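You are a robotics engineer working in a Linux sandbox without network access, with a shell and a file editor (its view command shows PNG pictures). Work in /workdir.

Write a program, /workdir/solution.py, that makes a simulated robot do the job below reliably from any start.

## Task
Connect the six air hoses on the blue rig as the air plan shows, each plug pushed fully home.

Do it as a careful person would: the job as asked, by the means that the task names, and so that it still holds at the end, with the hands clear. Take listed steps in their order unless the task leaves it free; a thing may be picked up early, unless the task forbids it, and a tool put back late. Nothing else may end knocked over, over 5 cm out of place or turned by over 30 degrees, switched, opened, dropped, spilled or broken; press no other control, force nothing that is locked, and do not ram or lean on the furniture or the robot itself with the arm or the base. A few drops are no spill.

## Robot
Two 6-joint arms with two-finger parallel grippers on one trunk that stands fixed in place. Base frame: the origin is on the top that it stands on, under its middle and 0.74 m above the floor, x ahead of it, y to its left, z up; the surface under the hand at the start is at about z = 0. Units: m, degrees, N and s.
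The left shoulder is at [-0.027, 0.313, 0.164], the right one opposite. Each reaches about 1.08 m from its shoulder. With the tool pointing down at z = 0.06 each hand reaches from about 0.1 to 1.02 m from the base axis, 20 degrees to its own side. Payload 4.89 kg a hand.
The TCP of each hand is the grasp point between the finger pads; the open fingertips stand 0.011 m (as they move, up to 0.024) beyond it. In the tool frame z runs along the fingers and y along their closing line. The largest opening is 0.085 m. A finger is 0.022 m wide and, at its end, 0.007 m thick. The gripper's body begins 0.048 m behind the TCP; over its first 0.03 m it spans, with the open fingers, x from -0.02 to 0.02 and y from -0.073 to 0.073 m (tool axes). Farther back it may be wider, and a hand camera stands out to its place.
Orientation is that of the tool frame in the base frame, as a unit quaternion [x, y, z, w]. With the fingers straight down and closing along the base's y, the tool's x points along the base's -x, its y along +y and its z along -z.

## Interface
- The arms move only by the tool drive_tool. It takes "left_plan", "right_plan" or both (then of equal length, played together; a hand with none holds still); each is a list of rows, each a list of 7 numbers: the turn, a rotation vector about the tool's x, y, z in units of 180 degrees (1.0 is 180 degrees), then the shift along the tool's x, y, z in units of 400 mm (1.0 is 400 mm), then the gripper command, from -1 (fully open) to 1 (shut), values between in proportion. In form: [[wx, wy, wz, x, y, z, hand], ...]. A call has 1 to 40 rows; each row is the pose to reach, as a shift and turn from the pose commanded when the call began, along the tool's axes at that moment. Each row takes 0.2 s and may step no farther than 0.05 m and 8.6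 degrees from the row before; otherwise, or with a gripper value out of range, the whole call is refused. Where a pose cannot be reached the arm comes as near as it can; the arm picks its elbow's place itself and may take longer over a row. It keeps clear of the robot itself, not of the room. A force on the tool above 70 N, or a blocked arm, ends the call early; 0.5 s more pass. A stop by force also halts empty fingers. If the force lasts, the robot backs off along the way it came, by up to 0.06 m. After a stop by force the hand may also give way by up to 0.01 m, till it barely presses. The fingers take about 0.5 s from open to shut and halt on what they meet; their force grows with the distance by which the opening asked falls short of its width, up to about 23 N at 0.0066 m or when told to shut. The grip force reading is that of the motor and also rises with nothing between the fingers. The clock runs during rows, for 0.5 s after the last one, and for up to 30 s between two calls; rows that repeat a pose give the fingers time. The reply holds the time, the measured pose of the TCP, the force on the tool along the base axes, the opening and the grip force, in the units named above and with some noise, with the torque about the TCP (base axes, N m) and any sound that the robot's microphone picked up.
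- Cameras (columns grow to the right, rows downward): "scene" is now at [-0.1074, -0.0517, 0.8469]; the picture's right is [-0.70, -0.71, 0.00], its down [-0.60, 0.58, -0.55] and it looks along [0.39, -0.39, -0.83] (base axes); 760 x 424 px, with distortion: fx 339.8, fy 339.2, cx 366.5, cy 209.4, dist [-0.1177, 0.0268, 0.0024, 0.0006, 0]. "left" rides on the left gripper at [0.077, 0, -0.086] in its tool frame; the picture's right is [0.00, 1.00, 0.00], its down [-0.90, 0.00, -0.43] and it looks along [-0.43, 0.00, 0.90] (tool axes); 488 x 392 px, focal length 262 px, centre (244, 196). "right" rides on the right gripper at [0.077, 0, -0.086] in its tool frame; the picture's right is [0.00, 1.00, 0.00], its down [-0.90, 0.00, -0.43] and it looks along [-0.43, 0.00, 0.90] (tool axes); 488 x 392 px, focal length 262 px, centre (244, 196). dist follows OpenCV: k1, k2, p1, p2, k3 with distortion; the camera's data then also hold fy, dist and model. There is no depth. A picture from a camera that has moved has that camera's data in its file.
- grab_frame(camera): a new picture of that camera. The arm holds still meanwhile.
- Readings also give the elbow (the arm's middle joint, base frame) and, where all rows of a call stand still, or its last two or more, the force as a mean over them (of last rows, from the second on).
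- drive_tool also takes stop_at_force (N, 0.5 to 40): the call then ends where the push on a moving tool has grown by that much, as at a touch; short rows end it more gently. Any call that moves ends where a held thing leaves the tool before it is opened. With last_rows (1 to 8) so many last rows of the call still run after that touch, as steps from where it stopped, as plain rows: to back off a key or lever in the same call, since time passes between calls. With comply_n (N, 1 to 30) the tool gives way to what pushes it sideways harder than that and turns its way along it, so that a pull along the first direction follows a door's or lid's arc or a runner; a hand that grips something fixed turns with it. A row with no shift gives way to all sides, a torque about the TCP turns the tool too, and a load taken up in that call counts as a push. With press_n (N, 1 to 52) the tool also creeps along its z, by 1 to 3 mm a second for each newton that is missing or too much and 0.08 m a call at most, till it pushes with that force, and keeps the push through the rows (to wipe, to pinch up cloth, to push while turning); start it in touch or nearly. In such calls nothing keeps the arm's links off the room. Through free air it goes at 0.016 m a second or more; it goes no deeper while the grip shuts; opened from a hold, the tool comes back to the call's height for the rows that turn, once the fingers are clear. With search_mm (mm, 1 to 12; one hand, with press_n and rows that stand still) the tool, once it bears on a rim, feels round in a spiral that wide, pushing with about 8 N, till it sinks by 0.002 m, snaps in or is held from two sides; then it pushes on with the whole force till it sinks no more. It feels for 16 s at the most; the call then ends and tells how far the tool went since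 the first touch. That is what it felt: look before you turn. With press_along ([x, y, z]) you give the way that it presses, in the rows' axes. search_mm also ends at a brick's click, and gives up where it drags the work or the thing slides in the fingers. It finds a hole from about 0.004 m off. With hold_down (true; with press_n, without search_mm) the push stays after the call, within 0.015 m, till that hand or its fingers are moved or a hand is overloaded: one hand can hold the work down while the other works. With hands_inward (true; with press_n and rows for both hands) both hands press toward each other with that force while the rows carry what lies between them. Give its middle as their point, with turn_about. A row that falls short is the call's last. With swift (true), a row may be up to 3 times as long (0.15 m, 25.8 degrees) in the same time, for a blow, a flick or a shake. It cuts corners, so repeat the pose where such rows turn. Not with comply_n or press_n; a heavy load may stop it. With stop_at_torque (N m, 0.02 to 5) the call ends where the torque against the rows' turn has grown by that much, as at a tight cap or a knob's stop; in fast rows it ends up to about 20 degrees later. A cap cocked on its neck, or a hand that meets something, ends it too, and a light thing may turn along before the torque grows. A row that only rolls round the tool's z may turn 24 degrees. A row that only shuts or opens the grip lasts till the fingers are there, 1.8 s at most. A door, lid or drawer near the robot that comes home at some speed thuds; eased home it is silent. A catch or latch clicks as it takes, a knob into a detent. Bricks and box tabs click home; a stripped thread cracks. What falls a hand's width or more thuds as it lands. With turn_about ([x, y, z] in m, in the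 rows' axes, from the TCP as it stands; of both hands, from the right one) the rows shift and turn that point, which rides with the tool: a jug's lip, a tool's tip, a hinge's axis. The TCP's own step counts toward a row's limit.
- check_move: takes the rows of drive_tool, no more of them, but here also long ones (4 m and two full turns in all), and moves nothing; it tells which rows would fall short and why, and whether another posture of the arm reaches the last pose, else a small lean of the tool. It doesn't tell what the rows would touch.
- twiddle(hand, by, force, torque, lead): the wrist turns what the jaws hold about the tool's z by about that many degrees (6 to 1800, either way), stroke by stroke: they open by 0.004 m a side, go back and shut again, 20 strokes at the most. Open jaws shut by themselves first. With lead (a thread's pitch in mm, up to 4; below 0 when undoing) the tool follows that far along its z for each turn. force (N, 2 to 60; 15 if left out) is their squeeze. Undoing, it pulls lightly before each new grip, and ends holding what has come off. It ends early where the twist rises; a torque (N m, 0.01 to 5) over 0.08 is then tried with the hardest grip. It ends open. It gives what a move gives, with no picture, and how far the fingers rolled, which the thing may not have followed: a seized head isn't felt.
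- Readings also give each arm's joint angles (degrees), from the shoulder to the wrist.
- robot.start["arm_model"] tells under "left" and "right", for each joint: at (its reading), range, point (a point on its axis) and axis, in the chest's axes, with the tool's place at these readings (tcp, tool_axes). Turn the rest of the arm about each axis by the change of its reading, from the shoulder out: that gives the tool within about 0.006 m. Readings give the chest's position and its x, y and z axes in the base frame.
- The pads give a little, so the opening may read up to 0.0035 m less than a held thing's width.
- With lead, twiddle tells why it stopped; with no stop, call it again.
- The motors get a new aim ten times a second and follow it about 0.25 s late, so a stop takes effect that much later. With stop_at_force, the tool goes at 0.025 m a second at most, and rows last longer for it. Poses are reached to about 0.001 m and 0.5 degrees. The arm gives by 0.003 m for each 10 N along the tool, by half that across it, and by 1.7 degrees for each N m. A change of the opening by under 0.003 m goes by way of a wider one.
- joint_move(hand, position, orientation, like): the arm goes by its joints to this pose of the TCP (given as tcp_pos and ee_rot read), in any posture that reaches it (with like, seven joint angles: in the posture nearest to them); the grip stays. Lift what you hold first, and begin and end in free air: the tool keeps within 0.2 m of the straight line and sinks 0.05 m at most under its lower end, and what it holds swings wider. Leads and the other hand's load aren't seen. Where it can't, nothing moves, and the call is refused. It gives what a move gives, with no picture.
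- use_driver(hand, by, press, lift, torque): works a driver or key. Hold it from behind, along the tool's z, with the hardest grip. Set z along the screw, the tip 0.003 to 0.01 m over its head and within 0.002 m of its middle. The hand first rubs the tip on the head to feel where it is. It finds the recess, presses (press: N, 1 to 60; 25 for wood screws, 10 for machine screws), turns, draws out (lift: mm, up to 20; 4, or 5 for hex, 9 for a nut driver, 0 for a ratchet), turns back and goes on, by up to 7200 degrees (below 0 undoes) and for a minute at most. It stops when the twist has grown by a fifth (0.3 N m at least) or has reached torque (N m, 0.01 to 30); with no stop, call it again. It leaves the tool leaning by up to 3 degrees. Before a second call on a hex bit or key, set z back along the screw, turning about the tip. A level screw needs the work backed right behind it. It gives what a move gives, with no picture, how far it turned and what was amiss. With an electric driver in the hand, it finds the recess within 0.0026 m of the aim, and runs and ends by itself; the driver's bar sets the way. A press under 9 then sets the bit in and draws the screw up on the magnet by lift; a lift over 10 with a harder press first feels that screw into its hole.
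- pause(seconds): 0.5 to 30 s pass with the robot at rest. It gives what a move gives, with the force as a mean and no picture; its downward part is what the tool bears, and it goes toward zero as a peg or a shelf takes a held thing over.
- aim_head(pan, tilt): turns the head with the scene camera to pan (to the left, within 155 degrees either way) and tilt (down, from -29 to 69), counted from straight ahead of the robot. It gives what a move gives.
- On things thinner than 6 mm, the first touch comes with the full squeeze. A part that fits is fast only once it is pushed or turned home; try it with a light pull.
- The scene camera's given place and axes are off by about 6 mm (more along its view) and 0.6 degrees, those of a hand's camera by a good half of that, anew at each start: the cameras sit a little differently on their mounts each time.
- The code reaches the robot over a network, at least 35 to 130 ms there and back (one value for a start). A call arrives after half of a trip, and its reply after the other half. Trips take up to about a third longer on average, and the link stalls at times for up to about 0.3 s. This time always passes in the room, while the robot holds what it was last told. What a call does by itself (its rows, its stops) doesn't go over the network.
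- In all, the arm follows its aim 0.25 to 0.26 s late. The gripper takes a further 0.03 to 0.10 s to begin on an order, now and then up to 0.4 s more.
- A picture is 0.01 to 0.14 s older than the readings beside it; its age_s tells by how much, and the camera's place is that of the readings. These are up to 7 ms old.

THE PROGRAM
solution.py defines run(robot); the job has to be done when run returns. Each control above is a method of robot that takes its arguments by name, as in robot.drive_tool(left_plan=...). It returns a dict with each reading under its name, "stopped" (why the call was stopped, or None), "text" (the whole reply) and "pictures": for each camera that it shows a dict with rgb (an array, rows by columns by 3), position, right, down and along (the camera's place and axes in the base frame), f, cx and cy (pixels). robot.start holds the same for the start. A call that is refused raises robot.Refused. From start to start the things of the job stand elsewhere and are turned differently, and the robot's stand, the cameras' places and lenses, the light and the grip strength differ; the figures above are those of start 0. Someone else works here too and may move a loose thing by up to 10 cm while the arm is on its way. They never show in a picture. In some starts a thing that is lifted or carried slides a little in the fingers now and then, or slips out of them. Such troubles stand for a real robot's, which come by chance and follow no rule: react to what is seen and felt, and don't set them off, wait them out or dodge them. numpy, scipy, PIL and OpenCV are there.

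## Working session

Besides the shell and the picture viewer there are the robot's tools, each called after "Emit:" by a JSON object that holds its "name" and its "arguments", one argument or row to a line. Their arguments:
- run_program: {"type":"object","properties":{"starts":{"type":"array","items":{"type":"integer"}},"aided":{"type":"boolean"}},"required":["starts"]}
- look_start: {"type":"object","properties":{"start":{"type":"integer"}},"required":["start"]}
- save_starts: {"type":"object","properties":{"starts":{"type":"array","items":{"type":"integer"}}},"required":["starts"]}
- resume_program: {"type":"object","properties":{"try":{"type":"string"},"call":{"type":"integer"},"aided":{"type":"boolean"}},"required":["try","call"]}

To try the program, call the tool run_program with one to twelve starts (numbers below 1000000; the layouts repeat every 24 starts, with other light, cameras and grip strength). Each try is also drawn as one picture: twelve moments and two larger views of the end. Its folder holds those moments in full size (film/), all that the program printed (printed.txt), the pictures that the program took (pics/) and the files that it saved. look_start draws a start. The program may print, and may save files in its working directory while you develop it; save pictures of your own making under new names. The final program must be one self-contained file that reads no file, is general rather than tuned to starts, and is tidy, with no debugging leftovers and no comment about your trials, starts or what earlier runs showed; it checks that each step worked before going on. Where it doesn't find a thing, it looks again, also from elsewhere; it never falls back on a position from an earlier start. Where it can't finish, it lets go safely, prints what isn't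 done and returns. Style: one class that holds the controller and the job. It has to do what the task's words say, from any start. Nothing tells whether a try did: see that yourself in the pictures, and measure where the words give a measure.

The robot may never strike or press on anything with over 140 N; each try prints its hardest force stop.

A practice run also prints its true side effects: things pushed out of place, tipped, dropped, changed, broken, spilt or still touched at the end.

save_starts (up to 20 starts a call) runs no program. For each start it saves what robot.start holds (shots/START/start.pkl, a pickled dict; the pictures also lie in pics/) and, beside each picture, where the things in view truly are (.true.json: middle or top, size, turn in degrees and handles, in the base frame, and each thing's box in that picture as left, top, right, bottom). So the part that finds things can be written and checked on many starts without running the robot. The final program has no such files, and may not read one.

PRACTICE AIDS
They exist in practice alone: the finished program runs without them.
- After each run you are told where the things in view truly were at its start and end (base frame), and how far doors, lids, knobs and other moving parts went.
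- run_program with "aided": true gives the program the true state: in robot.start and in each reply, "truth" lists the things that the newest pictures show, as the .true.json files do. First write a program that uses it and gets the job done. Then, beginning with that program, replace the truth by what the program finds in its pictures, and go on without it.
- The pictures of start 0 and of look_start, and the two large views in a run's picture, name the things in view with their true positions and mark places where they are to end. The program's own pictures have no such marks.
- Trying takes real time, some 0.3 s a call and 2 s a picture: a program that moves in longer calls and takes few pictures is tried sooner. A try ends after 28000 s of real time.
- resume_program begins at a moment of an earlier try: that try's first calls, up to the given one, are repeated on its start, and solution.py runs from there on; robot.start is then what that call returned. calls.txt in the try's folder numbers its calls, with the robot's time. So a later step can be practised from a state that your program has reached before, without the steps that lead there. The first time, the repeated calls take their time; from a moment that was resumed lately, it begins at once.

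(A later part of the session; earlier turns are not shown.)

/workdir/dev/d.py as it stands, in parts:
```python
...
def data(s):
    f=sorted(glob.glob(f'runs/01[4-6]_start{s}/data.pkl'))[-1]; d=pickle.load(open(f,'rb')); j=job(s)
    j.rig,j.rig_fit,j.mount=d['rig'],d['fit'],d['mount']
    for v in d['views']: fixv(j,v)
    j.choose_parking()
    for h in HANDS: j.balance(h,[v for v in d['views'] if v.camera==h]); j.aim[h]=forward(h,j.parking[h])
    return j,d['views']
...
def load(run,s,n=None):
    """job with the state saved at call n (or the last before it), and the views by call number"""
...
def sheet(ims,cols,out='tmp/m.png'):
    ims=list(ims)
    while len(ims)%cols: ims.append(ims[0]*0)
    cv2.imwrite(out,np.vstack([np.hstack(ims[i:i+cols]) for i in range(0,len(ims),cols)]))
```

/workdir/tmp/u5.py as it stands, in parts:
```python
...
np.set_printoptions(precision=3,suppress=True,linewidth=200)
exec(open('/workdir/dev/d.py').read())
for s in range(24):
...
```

```bash
cd /workdir; for s in 12 8 3 0; do echo "--- $s"; grep "^X\|take" runs/038_start$s/log.txt | cut -c1-250 | sed 's/, /,/g'; done; cat > tmp/u7.py <<'EOF'
exec(open('/workdir/dev/d.py').read())
ims=[]
for s in (12,8,3,0):
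    d=pickle.load(open(f'runs/038_start{s}/data.pkl','rb')); V=d['views']
    V=[v for v in V if v.n>50][:-1]
    for v in (V[0],V[len(V)//2],V[-1]):
        im=v.rgb[...,::-1].copy(); cv2.putText(im,'%d:%d'%(s,v.n),(5,15),0,0.5,(0,255,255),1); ims.append(im)
sheet(ims,3)
EOF
python3 tmp/u7.py
```

```text
--- 12
  take #52 r hose lean25 f-1 c2.42 UNREADY from40 gap 0.0044 (0 s)
X start pic 55 tcp [0.026 0.3   0.033] F [0.4,-0.8,1.2] [[[0.004,0.291,0.008],[0.007,0.247,0.007],[0.155,0.268,0.008],[0.152,0.29,0.017]]] []
X up pic 57 tcp [0.027 0.3   0.041] F [-0.43,0.01,0.12] [[[0.005,0.292,0.013],[0.007,0.245,0.008],[0.155,0.268,0.008],[0.153,0.288,0.021]]] []
X out0 None pic 59 tcp [0.012 0.3   0.042] F [0.69,-0.12,-0.26] [[[-0.01,0.292,0.015],[-0.002,0.245,0.007],[0.14,0.259,0.005],[0.139,0.287,0.017]]] []
X out1 None pic 61 tcp [-0.003  0.3    0.042] F [0.75,-0.15,-0.06] [[[-0.025,0.292,0.015],[-0.016,0.24,0.007],[0.127,0.253,0.005],[0.124,0.282,0.017]]] []
X out2 None pic 63 tcp [-0.019  0.3    0.042] F [0.87,-0.07,-0.13] [[[-0.041,0.293,0.016],[-0.032,0.235,0.007],[0.11,0.247,0.006],[0.108,0.276,0.017]]] []
X out3 None pic 65 tcp [-0.034  0.3    0.042] F [0.94,-0.33,-0.44] [[[-0.055,0.293,0.016],[-0.045,0.227,0.007],[0.096,0.247,0.006],[0.093,0.276,0.013]]] []
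X out4 None pic 67 tcp [-0.048  0.3    0.041] F [0.95,-0.03,-0.1] [[[-0.07,0.293,0.015],[-0.057,0.221,0.007],[0.083,0.245,0.007],[0.079,0.275,0.013]]] []
X out5 None pic 69 tcp [-0.063  0.301  0.042] F [0.96,-0.56,-0.13] [[[-0.084,0.293,0.016],[-0.076,0.218,0.007],[0.065,0.244,0.006],[0.064,0.274,0.012]]] []
X out6 None pic 71 tcp [-0.068  0.301  0.042] F [0.5,0.9,0.0] [[[-0.09,0.293,0.016],[-0.081,0.222,0.007],[0.06,0.25,0.005],[0.059,0.28,0.011]]] []
X no room [ 0.014  0.137 -0.015 -0.016  0.06   0.142  0.1    0.139  0.135 -0.021  0.945]
--- 8
  take #49 l stem lean0 f+1 c0.40 from278 gap 0.0066 (0 s)
X start pic 50 tcp [ 0.001 -0.316  0.025] F [0.18,-0.08,-0.43] [[[0.044,-0.262,0.007],[0.047,-0.309,0.007],[0.186,-0.284,0.016],[0.184,-0.25,0.012]]] []
X up pic 52 tcp [ 0.    -0.315  0.034] F [0.3,-0.3,-0.03] [[[0.044,-0.262,0.007],[0.047,-0.309,0.015],[0.186,-0.283,0.017],[0.184,-0.25,0.012]]] []
X out0 None pic 54 tcp [-0.015 -0.316  0.034] F [0.52,0.03,-0.46] [[[0.043,-0.261,0.007],[0.032,-0.309,0.016],[0.182,-0.272,0.023],[0.177,-0.247,0.01]]] []
X out1 None pic 56 tcp [-0.029 -0.315  0.034] F [0.97,0.33,-0.16] [[[0.035,-0.261,0.007],[0.018,-0.308,0.015],[0.169,-0.274,0.023],[0.168,-0.247,0.01]]] []
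X out2 None pic 58 tcp [-0.044 -0.316  0.034] F [0.5,0.4,-0.13] [[[0.019,-0.252,0.007],[0.002,-0.309,0.015],[0.154,-0.273,0.021],[0.153,-0.246,0.01]]] []
X no room [ 0.009  0.136  0.009 -0.024  0.133  0.249  0.144  0.126  0.13   4.34   0.945]
--- 3
  take #49 l stem lean-25 f+1 c0.42 from179 gap 0.0063 (0 s)
X start pic 50 tcp [-0.01   0.237  0.029] F [-0.04,-0.06,-0.01] [[[0.048,0.237,0.007],[0.049,0.191,0.007],[0.186,0.198,0.015],[0.193,0.232,0.012]]] []
X up pic 52 tcp [-0.01   0.236  0.037] F [0.05,0.25,0.09] [[[0.049,0.237,0.015],[0.049,0.19,0.007],[0.186,0.198,0.015],[0.193,0.231,0.013]]] []
X out0 None pic 54 tcp [-0.024  0.237  0.036] F [0.03,-0.11,-0.25] [[[0.034,0.237,0.014],[0.049,0.19,0.007],[0.179,0.199,0.016],[0.18,0.238,0.017]]] []
X out1 None pic 56 tcp [-0.038  0.237  0.036] F [0.62,-0.49,-0.01] [[[0.02,0.237,0.014],[0.048,0.189,0.007],[0.172,0.199,0.015],[0.172,0.237,0.021]]] []
X out2 None pic 58 tcp [-0.054  0.237  0.036] F [1.06,0.11,-0.23] [[[0.004,0.237,0.014],[0.048,0.188,0.007],[0.165,0.198,0.015],[0.158,0.24,0.024]]] []
X out3 None pic 60 tcp [-0.069  0.237  0.036] F [0.94,-0.01,-0.1] [[[-0.01,0.237,0.014],[-0.01,0.237,0.014],[0.155,0.195,0.013],[0.143,0.242,0.023]]] []
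X out4 None pic 62 tcp [-0.083  0.237  0.036] F [1.19,-0.13,0.01] [[[-0.025,0.237,0.014],[0.032,0.182,0.007],[0.136,0.187,0.011],[0.129,0.239,0.023]]] []
X out5 None pic 64 tcp [-0.099  0.237  0.036] F [0.66,0.29,-0.11] [[[-0.041,0.236,0.014],[0.019,0.169,0.007],[0.122,0.184,0.01],[0.113,0.237,0.019]]] []
X out6 None pic 66 tcp [-0.113  0.237  0.035] F [1.61,-0.24,-0.14] [[[-0.055,0.236,0.014],[0.014,0.163,0.007],[0.113,0.179,0.007],[0.108,0.232,0.014]]] []
X out7 None pic 68 tcp [-0.128  0.237  0.036] F [2.02,-0.07,-0.09] [[[-0.069,0.236,0.014],[0.009,0.152,0.007],[0.105,0.181,0.006],[0.093,0.235,0.011]]] []
X out8 None pic 70 tcp [-0.142  0.237  0.036] F [7.97,-0.33,-0.18] [[[-0.081,0.237,0.014],[-0.081,0.237,0.014],[0.101,0.183,0.006],[0.089,0.232,0.009]]] []
X no room [ 0.01   0.076 -0.021  0.148  0.474  0.379  0.25   0.048  0.101  4.284  0.945]
--- 0
  take #49 r hose lean0 f+1 c2.08 UNREADY from0 gap 0.0052 (0 s)
X start pic 50 tcp [ 0.039 -0.318  0.025] F [0.4,0.09,0.07] [[[-0.021,-0.275,0.007],[-0.016,-0.319,0.007],[0.124,-0.303,0.016],[0.122,-0.27,0.01]]] []
X up pic 52 tcp [ 0.039 -0.318  0.033] F [0.05,-0.15,-0.26] [[[-0.021,-0.275,0.007],[-0.016,-0.32,0.011],[0.12,-0.308,0.017],[0.122,-0.27,0.01]]] []
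X out0 None pic 54 tcp [ 0.025 -0.319  0.032] F [0.73,0.17,0.06] [[[-0.036,-0.275,0.008],[-0.03,-0.322,0.01],[0.109,-0.3,0.016],[0.106,-0.268,0.008]]] []
X out1 None pic 56 tcp [ 0.009 -0.319  0.034] F [0.64,0.51,-0.1] [[[-0.055,-0.274,0.008],[-0.046,-0.322,0.011],[0.088,-0.301,0.018],[0.093,-0.268,0.012]]] []
X out2 None pic 58 tcp [-0.005 -0.319  0.032] F [1.37,0.22,-0.11] [[[-0.07,-0.273,0.008],[-0.06,-0.322,0.01],[0.074,-0.303,0.015],[0.079,-0.269,0.011]]] []
X out3 None pic 60 tcp [-0.021 -0.318  0.033] F [1.26,0.21,-0.31] [[[-0.081,-0.271,0.008],[-0.076,-0.321,0.01],[0.059,-0.304,0.012],[0.061,-0.264,0.008]]] []
X out4 None pic 62 tcp [-0.036 -0.319  0.031] F [1.22,0.12,-0.49] [[[-0.101,-0.266,0.008],[-0.091,-0.322,0.01],[0.037,-0.305,0.012],[0.041,-0.259,0.005]]] []
X out5 None pic 64 tcp [-0.05  -0.319  0.032] F [1.1,0.05,-0.48] [[[-0.117,-0.262,0.008],[-0.105,-0.322,0.01],[0.021,-0.301,0.012],[0.025,-0.255,0.005]]] []
X out6 None pic 66 tcp [-0.066 -0.319  0.032] F [0.9,0.28,-0.87] [[[-0.145,-0.256,0.008],[-0.121,-0.321,0.01],[0.003,-0.295,0.012],[0.004,-0.255,0.006]]] []
X out7 None pic 68 tcp [-0.081 -0.319  0.032] F [0.72,0.02,-0.46] [[[-0.163,-0.257,0.008],[-0.136,-0.322,0.01],[-0.013,-0.293,0.012],[-0.013,-0.253,0.005]]] []
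X out8 None pic 70 tcp [-0.096 -0.318  0.032] F [1.19,0.48,-0.52] [[[-0.183,-0.258,0.008],[-0.15,-0.322,0.01],[-0.028,-0.291,0.012],[-0.033,-0.251,0.004]]] []
X out9 None pic 72 tcp [-0.11  -0.318  0.033] F [0.81,0.25,-0.58] [[[-0.201,-0.26,0.008],[-0.165,-0.322,0.011],[-0.049,-0.293,0.012],[-0.052,-0.247,0.004]]] []
X out10 None pic 74 tcp [-0.125 -0.319  0.032] F [1.08,0.45,-0.62] [[[-0.219,-0.262,0.008],[-0.18,-0.323,0.01],[-0.065,-0.293,0.012],[-0.07,-0.245,0.004]]] []
X out11 None pic 76 tcp [-0.14  -0.318  0.032] F [1.3,0.12,-0.45] [[[-0.234,-0.262,0.008],[-0.195,-0.322,0.01],[-0.081,-0.291,0.011],[-0.086,-0.243,0.005]]] []
X out12 None pic 78 tcp [-0.156 -0.318  0.031] F [1.06,0.07,-0.02] [[[-0.251,-0.264,0.008],[-0.211,-0.322,0.01],[-0.098,-0.29,0.011],[-0.104,-0.241,0.005]]] []
X out13 None pic 80 tcp [-0.171 -0.318  0.032] F [1.1,0.24,-0.43] [[[-0.264,-0.264,0.008],[-0.226,-0.322,0.01],[-0.114,-0.289,0.01],[-0.116,-0.241,0.005]]] []
X out14 None pic 82 tcp [-0.185 -0.317  0.032] F [0.97,0.12,-0.08] [[[-0.279,-0.263,0.008],[-0.24,-0.321,0.01],[-0.133,-0.293,0.01],[-0.139,-0.234,0.006]]] []
X out15 None pic 84 tcp [-0.2   -0.319  0.032] F [1.11,-0.11,-0.62] [[[-0.292,-0.262,0.008],[-0.255,-0.322,0.01],[-0.148,-0.294,0.009],[-0.145,-0.238,0.008]]] []
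```

View /workdir/tmp/m.png

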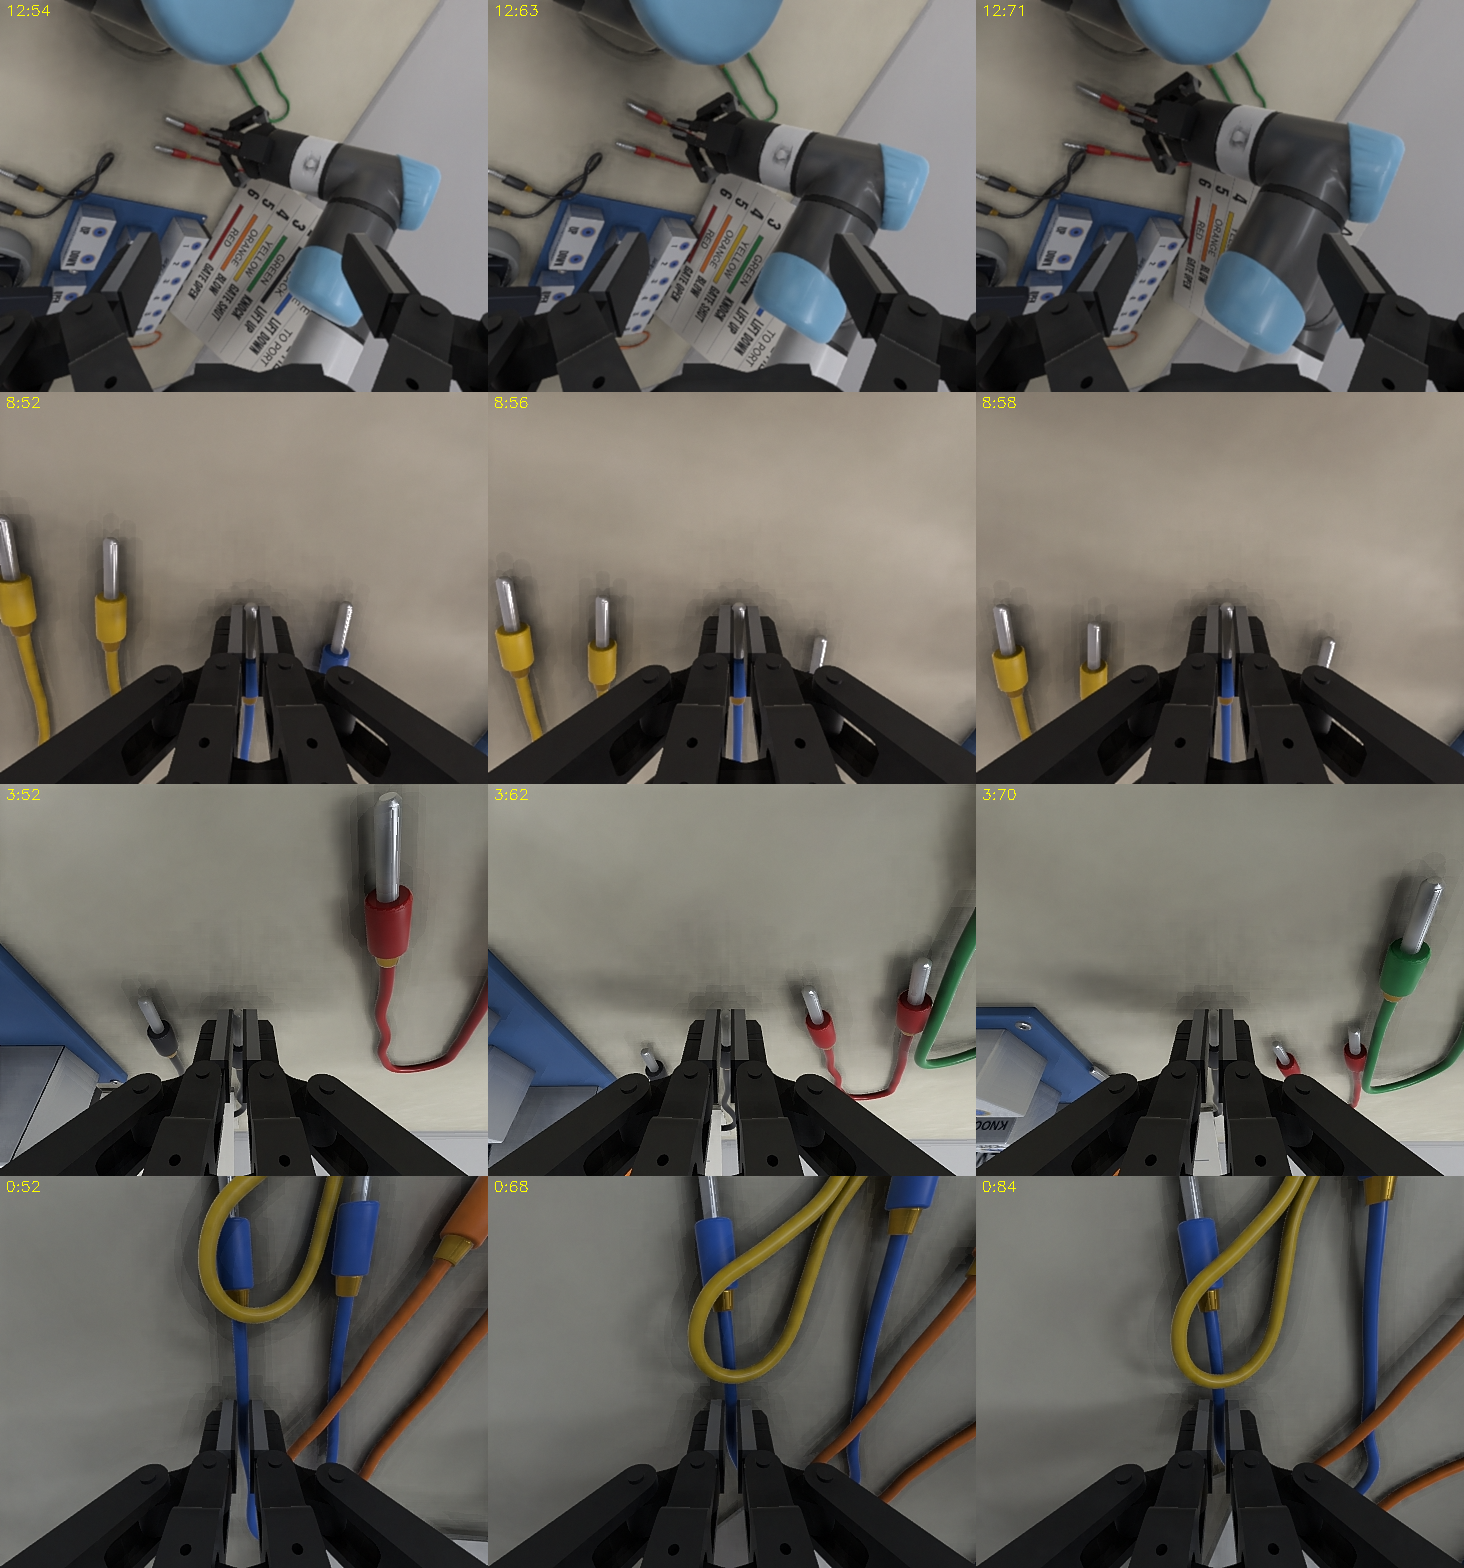

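```bash
cd /workdir; ls; wc -l src/*.py dev/hook.py dev/r1.py; cat b.sh; cat src/a_head.py
```

```text
b.sh
dev
lf.sh
lg.sh
pics
runs
shots
sm.sh
solution.py
src
start0
tmp
   362 src/a_head.py
   459 src/b_motion.py
   212 src/c_plugs.py
   387 src/d_plan.py
   547 src/e_job.py
   168 dev/hook.py
     8 dev/r1.py
  2143 total
cd /workdir; cat src/*.py dev/hook.py dev/${1:-r1}.py > solution.py; python3 -m pyflakes solution.py 2>/dev/null | head; python3 -c "import ast;ast.parse(open('solution.py').read())"
"""Connects six air hoses on the blue rig as the air plan shows."""
import re
from functools import lru_cache
from itertools import permutations, product
from types import SimpleNamespace

import cv2
import numpy as np
from scipy.interpolate import make_interp_spline
from scipy.ndimage import maximum_filter1d, minimum_filter1d
from scipy.optimize import least_squares
from scipy.spatial.transform import Rotation

HANDS = ("left", "right")
OTHER = {"left": "right", "right": "left"}
UP = np.array([0.0, 0.0, 1.0])
LEVEL = np.array([1.0, 1.0, 0.0])

# The right arm; the left one is its mirror image.
MIRROR = np.array([1.0, -1.0, 1.0])
SHOULDER = np.array([0.06, -0.42, 0.164])
JOINT_LOW = np.radians([-165, -90, 16, -60, 18, -168])
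JOINT_HIGH = np.radians([165, 107, 160, 267, 162, 168])
JOINT_WEIGHT = np.array([1.6, 1.6, 1.2, 0.8, 0.6, 0.4])
FULL_GAP = 0.085
CAMERA_AT = np.array([0.077, 0.0, -0.086])
CAMERA_TILT = np.radians(25.5)

# The air plan: the valve and the port of each hose, in the order that leaves the hand the most room.
PLAN = {"orange": ("5", "BLOW"), "yellow": ("4", "GATE SHUT"), "red": ("6", "GATE OPEN"),
        "green": ("3", "KNOCK"), "blue": ("1", "LIFT DOWN"), "black": ("2", "LIFT UP")}

# The rig, from the middle of its plate: ports, and blocks as x, x, y, y, top.
PORTS = {
    "1": (0.069, 0.110, 0.070), "2": (0.069, 0.066, 0.070), "3": (0.069, 0.022, 0.070),
    "4": (0.069, -0.022, 0.070), "5": (0.069, -0.066, 0.070), "6": (0.069, -0.110, 0.070),
    "KNOCK": (-0.012, 0.070, 0.054), "BLOW": (-0.012, -0.064, 0.054),
    "LIFT UP": (-0.089, 0.099, 0.044), "LIFT DOWN": (-0.089, 0.045, 0.044),
    "GATE OPEN": (-0.089, -0.037, 0.044), "GATE SHUT": (-0.089, -0.091, 0.044),
}
PLATE = (-0.130, 0.130, -0.140, 0.140, 0.006)
SOLENOIDS = (0.087, 0.108, -0.126, 0.126, 0.056)
BLOCKS = [
    (0.036, 0.087, -0.128, 0.128, 0.070),
    (-0.043, 0.003, 0.044, 0.093, 0.054), (-0.043, 0.003, -0.089, -0.040, 0.054),
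    (-0.119, -0.074, 0.021, 0.121, 0.044), (-0.119, -0.074, -0.115, -0.015, 0.044),
]
RIG_BOXES = [PLATE, SOLENOIDS] + BLOCKS
# The room behind the rig in which the plan's card stands: a box that leans away like the card.
CARD = (0.128, 1.0, -0.33, 0.33, 0.27)
CARD_LEAN = np.array([[1, 0, 0], [0, 1, 0], [-0.45, 0, 1]])

# Hue in degrees and saturation, against the white of the rig's blocks.
TINTS = {"blue": (221, 0.60), "green": (135, 0.52), "yellow": (46, 0.72), "orange": (23.5, 0.76), "red": (0.5, 0.68),
         "brass": (40.5, 0.68)}
# What must not show beside a plug. Shadows are black too, but less so than a black plug.
BESIDE = {colour: "blackest" if colour == "black" else colour for colour in PLAN}
# A plug's parts from its shoulder toward its tip: start, end, radius.
STEM, SLEEVE, CONE, STUB = (0, 0.030, 0.00375), (-0.024, 0, 0.007), (-0.032, -0.024, 0.0047), (-0.045, -0.032, 0.003)
HOSE_LENGTH = 0.31
# How deep a plug's tip sinks at these distances from the middle of a port.
MOUTH = (0.0009, 0.0016, 0.0022, 0.0032), (0.007, 0.002, 0.001, 0)
# What the fingers may grip, and how: the tool's lean from square to it in degrees, and 1 with the camera toward the tip.
WIDTHS = {"sleeve": 0.014, "stem": 0.0075, "hose": 0.006}
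GRIPS = {"sleeve": [(10, -1), (20, -1), (30, -1), (40, -1), (0, 1), (25, 1), (40, 1), (48, 1), (55, 1), (62, 1)],
         "stem": [(-25, 1), (0, 1), (20, 1), (-25, -1), (0, -1), (20, -1)],
         "hose": [(0, 1), (25, 1), (25, -1), (48, 1)]}
GRASP_GAP = 0.026
LEAD_IN = 0.075
RELEASE = 0.025
# Heights of a plug over its port on its way in, and the sides from which the hand may come.
DESCENT = np.array([0.10, 0.07, 0.04, 0.001])
AZIMUTHS = np.arange(0, 360, 10)
# What it costs to pass a hose from hand to hand once more.
PASSING = 0.9

# The robot's mast and head as spheres: x, y, z, radius.
MAST = np.vstack([[(0, 0, 0.0, 0.06), (0, 0, 0.05, 0.055), (-0.02, 0, 0.105, 0.04), (0.03, 0, 0.107, 0.036),
                   (0.068, 0, 0.107, 0.036)], np.linspace((0.005, 0, 0.1, 0.031), (-0.16, 0, 0.92, 0.031), 24),
                  (-0.13, 0, 0.85, 0.17)])


def unit(v):
    v = np.asarray(v, float)
    return v / np.maximum(np.linalg.norm(v, axis=-1, keepdims=True), 1e-12)


def cross(a, b):
    a, b = np.asarray(a), np.asarray(b)
    return a[..., [1, 2, 0]] * b[..., [2, 0, 1]] - a[..., [2, 0, 1]] * b[..., [1, 2, 0]]


def heading(degrees):
    """Level unit vectors at these azimuths."""
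    a = np.radians(degrees)
    return np.stack([np.cos(a), np.sin(a), np.zeros_like(a)], -1)


def frame(z, x):
    """Rotation matrices with this z axis and an x axis as near to the given one as can be."""
    z, x = np.broadcast_arrays(unit(z), np.asarray(x, float))
    x = unit(x - z * (x * z).sum(-1, keepdims=True))
    return np.stack([x, cross(z, x), z], -1)


def distances(points, others):
    """The distance of each point from each of a list of others."""
    flat = np.reshape(points, (-1, others.shape[1]))
    left = np.column_stack([-2 * others, np.ones(len(others)), np.einsum("ij,ij->i", others, others)])
    right = np.column_stack([flat, np.einsum("ij,ij->i", flat, flat), np.ones(len(flat))])
    squared = left.astype(np.float32) @ right.astype(np.float32).T
    return np.sqrt(np.abs(squared, out=squared), out=squared).T.reshape(np.shape(points)[:-1] + (len(others),))


def off_spheres(points, spheres):
    """The distance of each point from the nearest of these spheres, given as rows of x, y, z, radius."""
    gaps = distances(points, spheres[:, :3])
    gaps -= spheres[:, 3].astype(np.float32)
    return gaps.min(-1, initial=1.0)


def box_distance(points, box):
    """Signed distance from a box that stands on the ground, given as x, x, y, y, top."""
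    x, y, z = points[..., 0], points[..., 1], points[..., 2]
    dx, dy, dz = np.maximum(box[0] - x, x - box[1]), np.maximum(box[2] - y, y - box[3]), z - box[4]
    outside = np.sqrt(np.maximum(dx, 0) ** 2 + np.maximum(dy, 0) ** 2 + np.maximum(dz, 0) ** 2)
    return outside + np.minimum(np.maximum(np.maximum(dx, dy), dz), 0)


def box_range(eye, sight, boxes):
    """How far these lines of sight go before they meet one of the boxes; 2 m at most."""
    nearest = np.full(sight.shape[:-1], 2.0)
    for x0, x1, y0, y1, top in boxes:
        low, high = [(np.array(corner) - eye) / (sight + 1e-9) for corner in ((x0, y0, -0.01), (x1, y1, top))]
        enter, leave = np.minimum(low, high).max(-1), np.maximum(low, high).min(-1)
        nearest = np.where((0 < enter) & (enter < leave), np.minimum(nearest, enter), nearest)
    return nearest


def link_axes(q):
    """The right arm's directions: up, shoulder axis, upper arm, forearm, wrist link, tool z, x and y."""
    pan, lift, elbow, bend, swing, roll = [q[..., i, None] for i in range(6)]
    out = heading(np.degrees(pan[..., 0]))
    normal = cross(UP, out)
    upper = out * np.sin(lift) + UP * np.cos(lift)
    fore = out * np.sin(lift + elbow) + UP * np.cos(lift + elbow)
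    wrist = out * np.cos(lift + elbow - bend) - UP * np.sin(lift + elbow - bend)
    z = normal * np.cos(swing) + cross(normal, wrist) * np.sin(swing)
    x = -wrist * np.cos(roll) - cross(z, wrist) * np.sin(roll)
    return np.stack([0 * out + UP, normal, upper, fore, wrist, z, x, cross(z, x)], -2)


def forward(hand, q):
    axes = link_axes(np.asarray(q, float))
    mirror = MIRROR if hand == "left" else 1.0
    p = SHOULDER + np.array([0, 0.134, 0.425, 0.392, 0.1, 0.242, 0, 0]) @ axes
    return p * mirror, frame(axes[..., 5, :] * mirror, axes[..., 6, :] * mirror)


def inverse(hand, p, rot):
    """Joint angles for tool poses, in the elbow-up posture; not a number where out of reach."""
    mirror = MIRROR if hand == "left" else 1.0
    x, z = rot[..., 0] * mirror, rot[..., 2] * mirror
    w = p * mirror - 0.242 * z - SHOULDER
    with np.errstate(invalid="ignore", divide="ignore"):
        pan = np.arctan2(w[..., 1], w[..., 0]) - np.arcsin(0.134 / np.hypot(w[..., 0], w[..., 1]))
        out = heading(np.degrees(pan))
        normal = cross(UP, out)
        wrist = unit(cross(z, normal))
        v = w - 0.1 * wrist
        reach, rise = (v * out).sum(-1), v[..., 2]
        elbow = np.arccos((reach ** 2 + rise ** 2 - 0.425 ** 2 - 0.392 ** 2) / (2 * 0.425 * 0.392))
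        lift = np.arctan2(reach, rise) - np.arctan2(0.392 * np.sin(elbow), 0.425 + 0.392 * np.cos(elbow))
        bend = (lift + elbow - np.arctan2(-wrist[..., 2], (wrist * out).sum(-1)) + 1.33) % (2 * np.pi) - 1.33
        roll = np.arctan2(-(x * cross(z, wrist)).sum(-1), -(x * wrist).sum(-1))
        swing = np.arccos((z * normal).sum(-1))
        return np.stack([wrap(pan), lift, elbow, bend, swing, roll], -1)


def finger_reach(gap):
    """How far the fingertips stand beyond the TCP at this opening."""
    return np.sqrt(0.0575 ** 2 - (0.037 - (0.0854 - gap) / 2) ** 2) - 0.033


@lru_cache(maxsize=None)
def arm_model(gap):
    """The arm as spheres: part (base, upper arm, forearm, wrist, hand, finger), weights of link_axes, radius."""
    def chain(part, start, end, radius, count):
        return [[part, *c, *[0] * (8 - len(c)), radius] for c in np.linspace(start, end, count)]

    wrist = [0, 0.134, 0.425, 0.392, 0.1]
    tip, half = finger_reach(gap), gap / 2
    hand = [(4, 0, 0, -0.115, 0.040), (4, 0, 0, -0.092, 0.038), (4, 0.083, 0, -0.099, 0.022),
            (4, 0.055, 0, -0.117, 0.014)]
    for s in (-1, 1):
        hand += [(4, 0, s * 0.047, -0.072, 0.020), (4, 0, s * (0.034 + 0.5 * half), tip - 0.068, 0.015),
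                 (4, 0, s * (0.006 + 0.6 * half), tip - 0.062, 0.018), (4, 0, s * (0.017 + half), tip - 0.047, 0.015)]
        for x in (-0.007, 0.007):
            hand += [(5, x, s * (0.008 + half), tip - 0.028, 0.008), (5, x, s * (0.005 + half), tip - 0.015, 0.005),
                     (5, x, s * (0.004 + half), tip - 0.004, 0.004)]
    table = np.array(
        chain(0, [-0.13], [0.02], 0.062, 4)
        + chain(1, [0, 0.05], [0, 0.155], 0.062, 3) + chain(1, [0, 0.138, 0.05], [0, 0.138, 0.375], 0.052, 7)
        + chain(2, [0, 0.02, 0.425], [0, 0.155, 0.425], 0.062, 3)
        + chain(2, [0, 0.007, 0.425, 0.06], [0, 0.007, 0.425, 0.35], 0.042, 7)
        + chain(3, [0, -0.013, 0.425, 0.392], [0, 0.095, 0.425, 0.392], 0.043, 3)
        + chain(3, wrist[:4] + [-0.015], wrist[:4] + [0.06], 0.043, 3)
        + chain(3, wrist + [-0.02], wrist + [0.10], 0.042, 4)
        + [[part, *wrist, 0.242 + z, x, y, radius] for part, x, y, z, radius in hand])
    return table[:, 0], table[:, 1:9], table[:, 9]


def arm_spheres(hand, q, gap):
    part, weights, radius = arm_model(gap)
    return part, (SHOULDER + weights @ link_axes(q)) * (MIRROR if hand == "left" else 1.0), radius


def arms_apart(hand, q, gap, other, other_gap):
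    """How much farther than need be the two arms are from each other, for rows of joint angles of both."""
    spheres = []
    for part, centres, radius in (arm_spheres(hand, q, gap), arm_spheres(OTHER[hand], other, other_gap)):
        spheres.append((centres.astype(np.float32), np.float32(radius + np.interp(part, (3, 4, 5), (0.025, 0.008, 0.002)))))
    (a, a_radius), (b, b_radius) = spheres
    squared = (a * a).sum(-1)[..., None] + (b * b).sum(-1)[..., None, :] - 2 * a @ np.swapaxes(b, -1, -2)
    return ((np.sqrt(np.abs(squared)) - b_radius).min(-1) - a_radius).min(-1)


def project(view, points):
    c = (np.asarray(points, float) - view.pos) @ view.rot.T
    depth = np.maximum(c[..., 2], 1e-3)
    x, y = c[..., 0] / depth, c[..., 1] / depth
    if view.dist.any():
        k1, k2, p1, p2, k3 = view.dist
        r2 = np.minimum(x * x + y * y, 2.5)
        k = 1 + r2 * (k1 + r2 * (k2 + r2 * k3))
        x, y = x * k + 2 * p1 * x * y + p2 * (r2 + 2 * x * x), y * k + p1 * (r2 + 2 * y * y) + 2 * p2 * x * y
    return np.stack([view.lens[0, 0] * x + view.lens[0, 2], view.lens[1, 1] * y + view.lens[1, 2]], -1)


def rays(view, pixels):
    flat = cv2.undistortPoints(np.asarray(pixels, float).reshape(-1, 1, 2), view.lens, view.dist)[:, 0]
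    return unit(np.column_stack([flat, np.ones(len(flat))]) @ view.rot).reshape(np.shape(pixels)[:-1] + (3,))


def sample(image, pixels):
    """The image's values at these pixel positions; zero outside it."""
    flat = np.clip(pixels, -9, 9999).astype(np.float32).reshape(-1, 2)
    grid = np.concatenate([flat, np.zeros((-len(flat) % 1024, 2), np.float32)]).reshape(-1, 1024, 2)
    out = cv2.remap(image, grid, None, cv2.INTER_LINEAR).reshape((-1,) + image.shape[2:])
    return out[:len(flat)].reshape(pixels.shape[:-1] + image.shape[2:])


def visible(view, points, colour="black"):
    """From 0 to 1, whether a picture shows these points. Black things don't show in front of the robot either."""
    pixels, distance = project(view, points), np.linalg.norm(points - view.pos, axis=-1)
    free = sample(view.clear, pixels) if colour == "black" else ramp(sample(view.to_robot, pixels) - distance, 0, 0.01)
    return free * ramp(distance - sample(view.range, pixels), 0.015, 0.005)


def ramp(value, low, high):
    return np.clip((value - low) / (high - low), 0, 1)


def plug_frame(azimuth, pitch=0.0, roll=0.0):
    """Axes of a plug, with z toward its tip, from angles in degrees; it points down at pitch 0."""
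    level, pitch = heading(azimuth), np.radians(pitch)[..., None]
    axes = frame(level * np.sin(pitch) - UP * np.cos(pitch), level * np.cos(pitch) + UP * np.sin(pitch))
    return axes @ frame(UP, heading(roll))


def grip_pose(part, lean, face, depth):
    """The tool's place and axes in the plug's frame, with the fingers ending this far beyond its axis."""
    s, c = np.sin(np.radians(lean)), np.cos(np.radians(lean))
    z = np.array([-c, 0, s])
    place = {"sleeve": -0.0062 - 0.011 * c, "stem": 0.018 + 0.012 * max(s, 0), "hose": -0.036 - 0.011 * c}[part]
    fingertip = np.array([0.011 * abs(s) - depth, 0, place])
    return fingertip - finger_reach(WIDTHS[part]) * z, frame(z, face * np.array([s, 0, c]))


def usual_hold(hand, colour, part, way):
    """A hold on this part of a plug, for planning ahead."""
    at, axes = grip_pose(part, *way, 0.007)
    return SimpleNamespace(hand=hand, plug=plug_at(colour, UP, -UP), at=at, axes=axes, inward=np.zeros(3))


def twin_port(port):
    """The port that the air plan joins to this one."""
    return next(pair[pair[0] == port] for pair in PLAN.values() if port in pair)


def plug_at(colour, shoulder, along, score=1.0, doubt=0.02, tail=HOSE_LENGTH, inward=(0, 0, 0)):
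    """A plug, how far off its place may be, the length of hose behind it, and the side to which that hose tends to bend."""
    return SimpleNamespace(colour=colour, shoulder=shoulder, along=along, middle=shoulder - 0.012 * along, score=score,
                           doubt=doubt, tail=tail, inward=np.array(inward, float))


def side_toward(along, way, sure):
    """The side of a plug that faces this way; shorter than 1 if the way leads less far aside than is sure."""
    side = way - along * (way @ along)
    return side / max(np.linalg.norm(side), sure)


def hindrance(points, weight, berth=0.007):
    """Points of a hose, how much it matters to push them, and how far a hand should keep from them."""
    return SimpleNamespace(points=points, weight=weight, berth=berth)


def hanging_from(hold, shoulder, axes):
    """The shoulder and direction of the far plug where it hangs from a held one; the hose keeps some of its bend."""
    along, inward = axes[..., 2], axes @ hold.inward
    curl = inward * LEVEL / (1 - 0.75 * inward[..., 2:])
    return (shoulder - along * (0.08, 0.08, 0.122) + 0.053 * curl - 0.7 * hold.plug.tail * UP,
            unit(0.5 * unit(along * LEVEL + 0.6 * curl) - UP))


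def laid_flat(shoulder, along, tolerance):
    """A plug's pose, set flat on the table if it nearly is."""
    if abs(shoulder[2] + along[2] * SLEEVE[0] / 2 - SLEEVE[2]) > tolerance or abs(along[2]) > 0.055:
        return shoulder, along
    return np.r_[shoulder[:2], SLEEVE[2]], unit(along * LEVEL)


def hose_curve(start, start_along, end, end_along):
    """The curve of a hose between two plugs, given by their shoulders and directions."""
    start, start_along, end, end_along = [v[..., None, :] for v in (start, start_along, end, end_along)]
    t, pull = np.linspace(0, 1, 31)[:, None], 0.15
    chord = (1 - t) ** 2 * (1 + 2 * t) * (start + CONE[0] * start_along) + t ** 2 * (3 - 2 * t) * (end + CONE[0] * end_along)
    bulge = -3 * t * (1 - t) * ((1 - t) * start_along + t * end_along)
    for _ in range(6):
        used = np.linalg.norm(np.diff(chord + pull * bulge, axis=-2), axis=-1, keepdims=True).sum(-2, keepdims=True)
        pull = np.clip(pull + 0.7 * (HOSE_LENGTH - used), 0.02, 0.25)
    return chord + pull * bulge


def hose_strain(first, second):
    """For two plugs given as shoulder and axes: the length of hose that they need, and its twist in radians."""
    chord = second[0] - first[0] + CONE[0] * (second[1][..., 2] - first[1][..., 2])
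    length, way, marks = np.linalg.norm(chord, axis=-1), unit(chord), []
    for tangent, mark in ((-first[1][..., 2], first[1][..., 0]), (second[1][..., 2], second[1][..., 0])):
        cosine = np.clip((tangent * way).sum(-1), -0.9999, 1)
        length = length + 0.04 * (np.arccos(cosine) - np.sqrt(1 - cosine ** 2)) + 0.25 * ramp(cosine, -0.7, -1)
        marks.append(mark - ((mark * way).sum(-1) / (1 + cosine))[..., None] * (tangent + way))
    return length, np.arctan2((cross(*marks) * way).sum(-1), (marks[0] * marks[1]).sum(-1))


def wrap(angle):
    return (angle + np.pi) % (2 * np.pi) - np.pi


def remembered(method):
    """Keeps what a planning method returns for the same ports and holds, till the plans are cleared."""
    def recall(self, *args):
        key = method, *[(arg.hand, arg.plug.colour, arg.plug.tail, arg.at.tobytes(), arg.axes.tobytes())
                        if isinstance(arg, SimpleNamespace) else arg for arg in args]
        if key not in self.plans:
            self.plans[key] = method(self, *args)
        return self.plans[key]
    return recall


class Failed(Exception):
    """A step did not work."""
```

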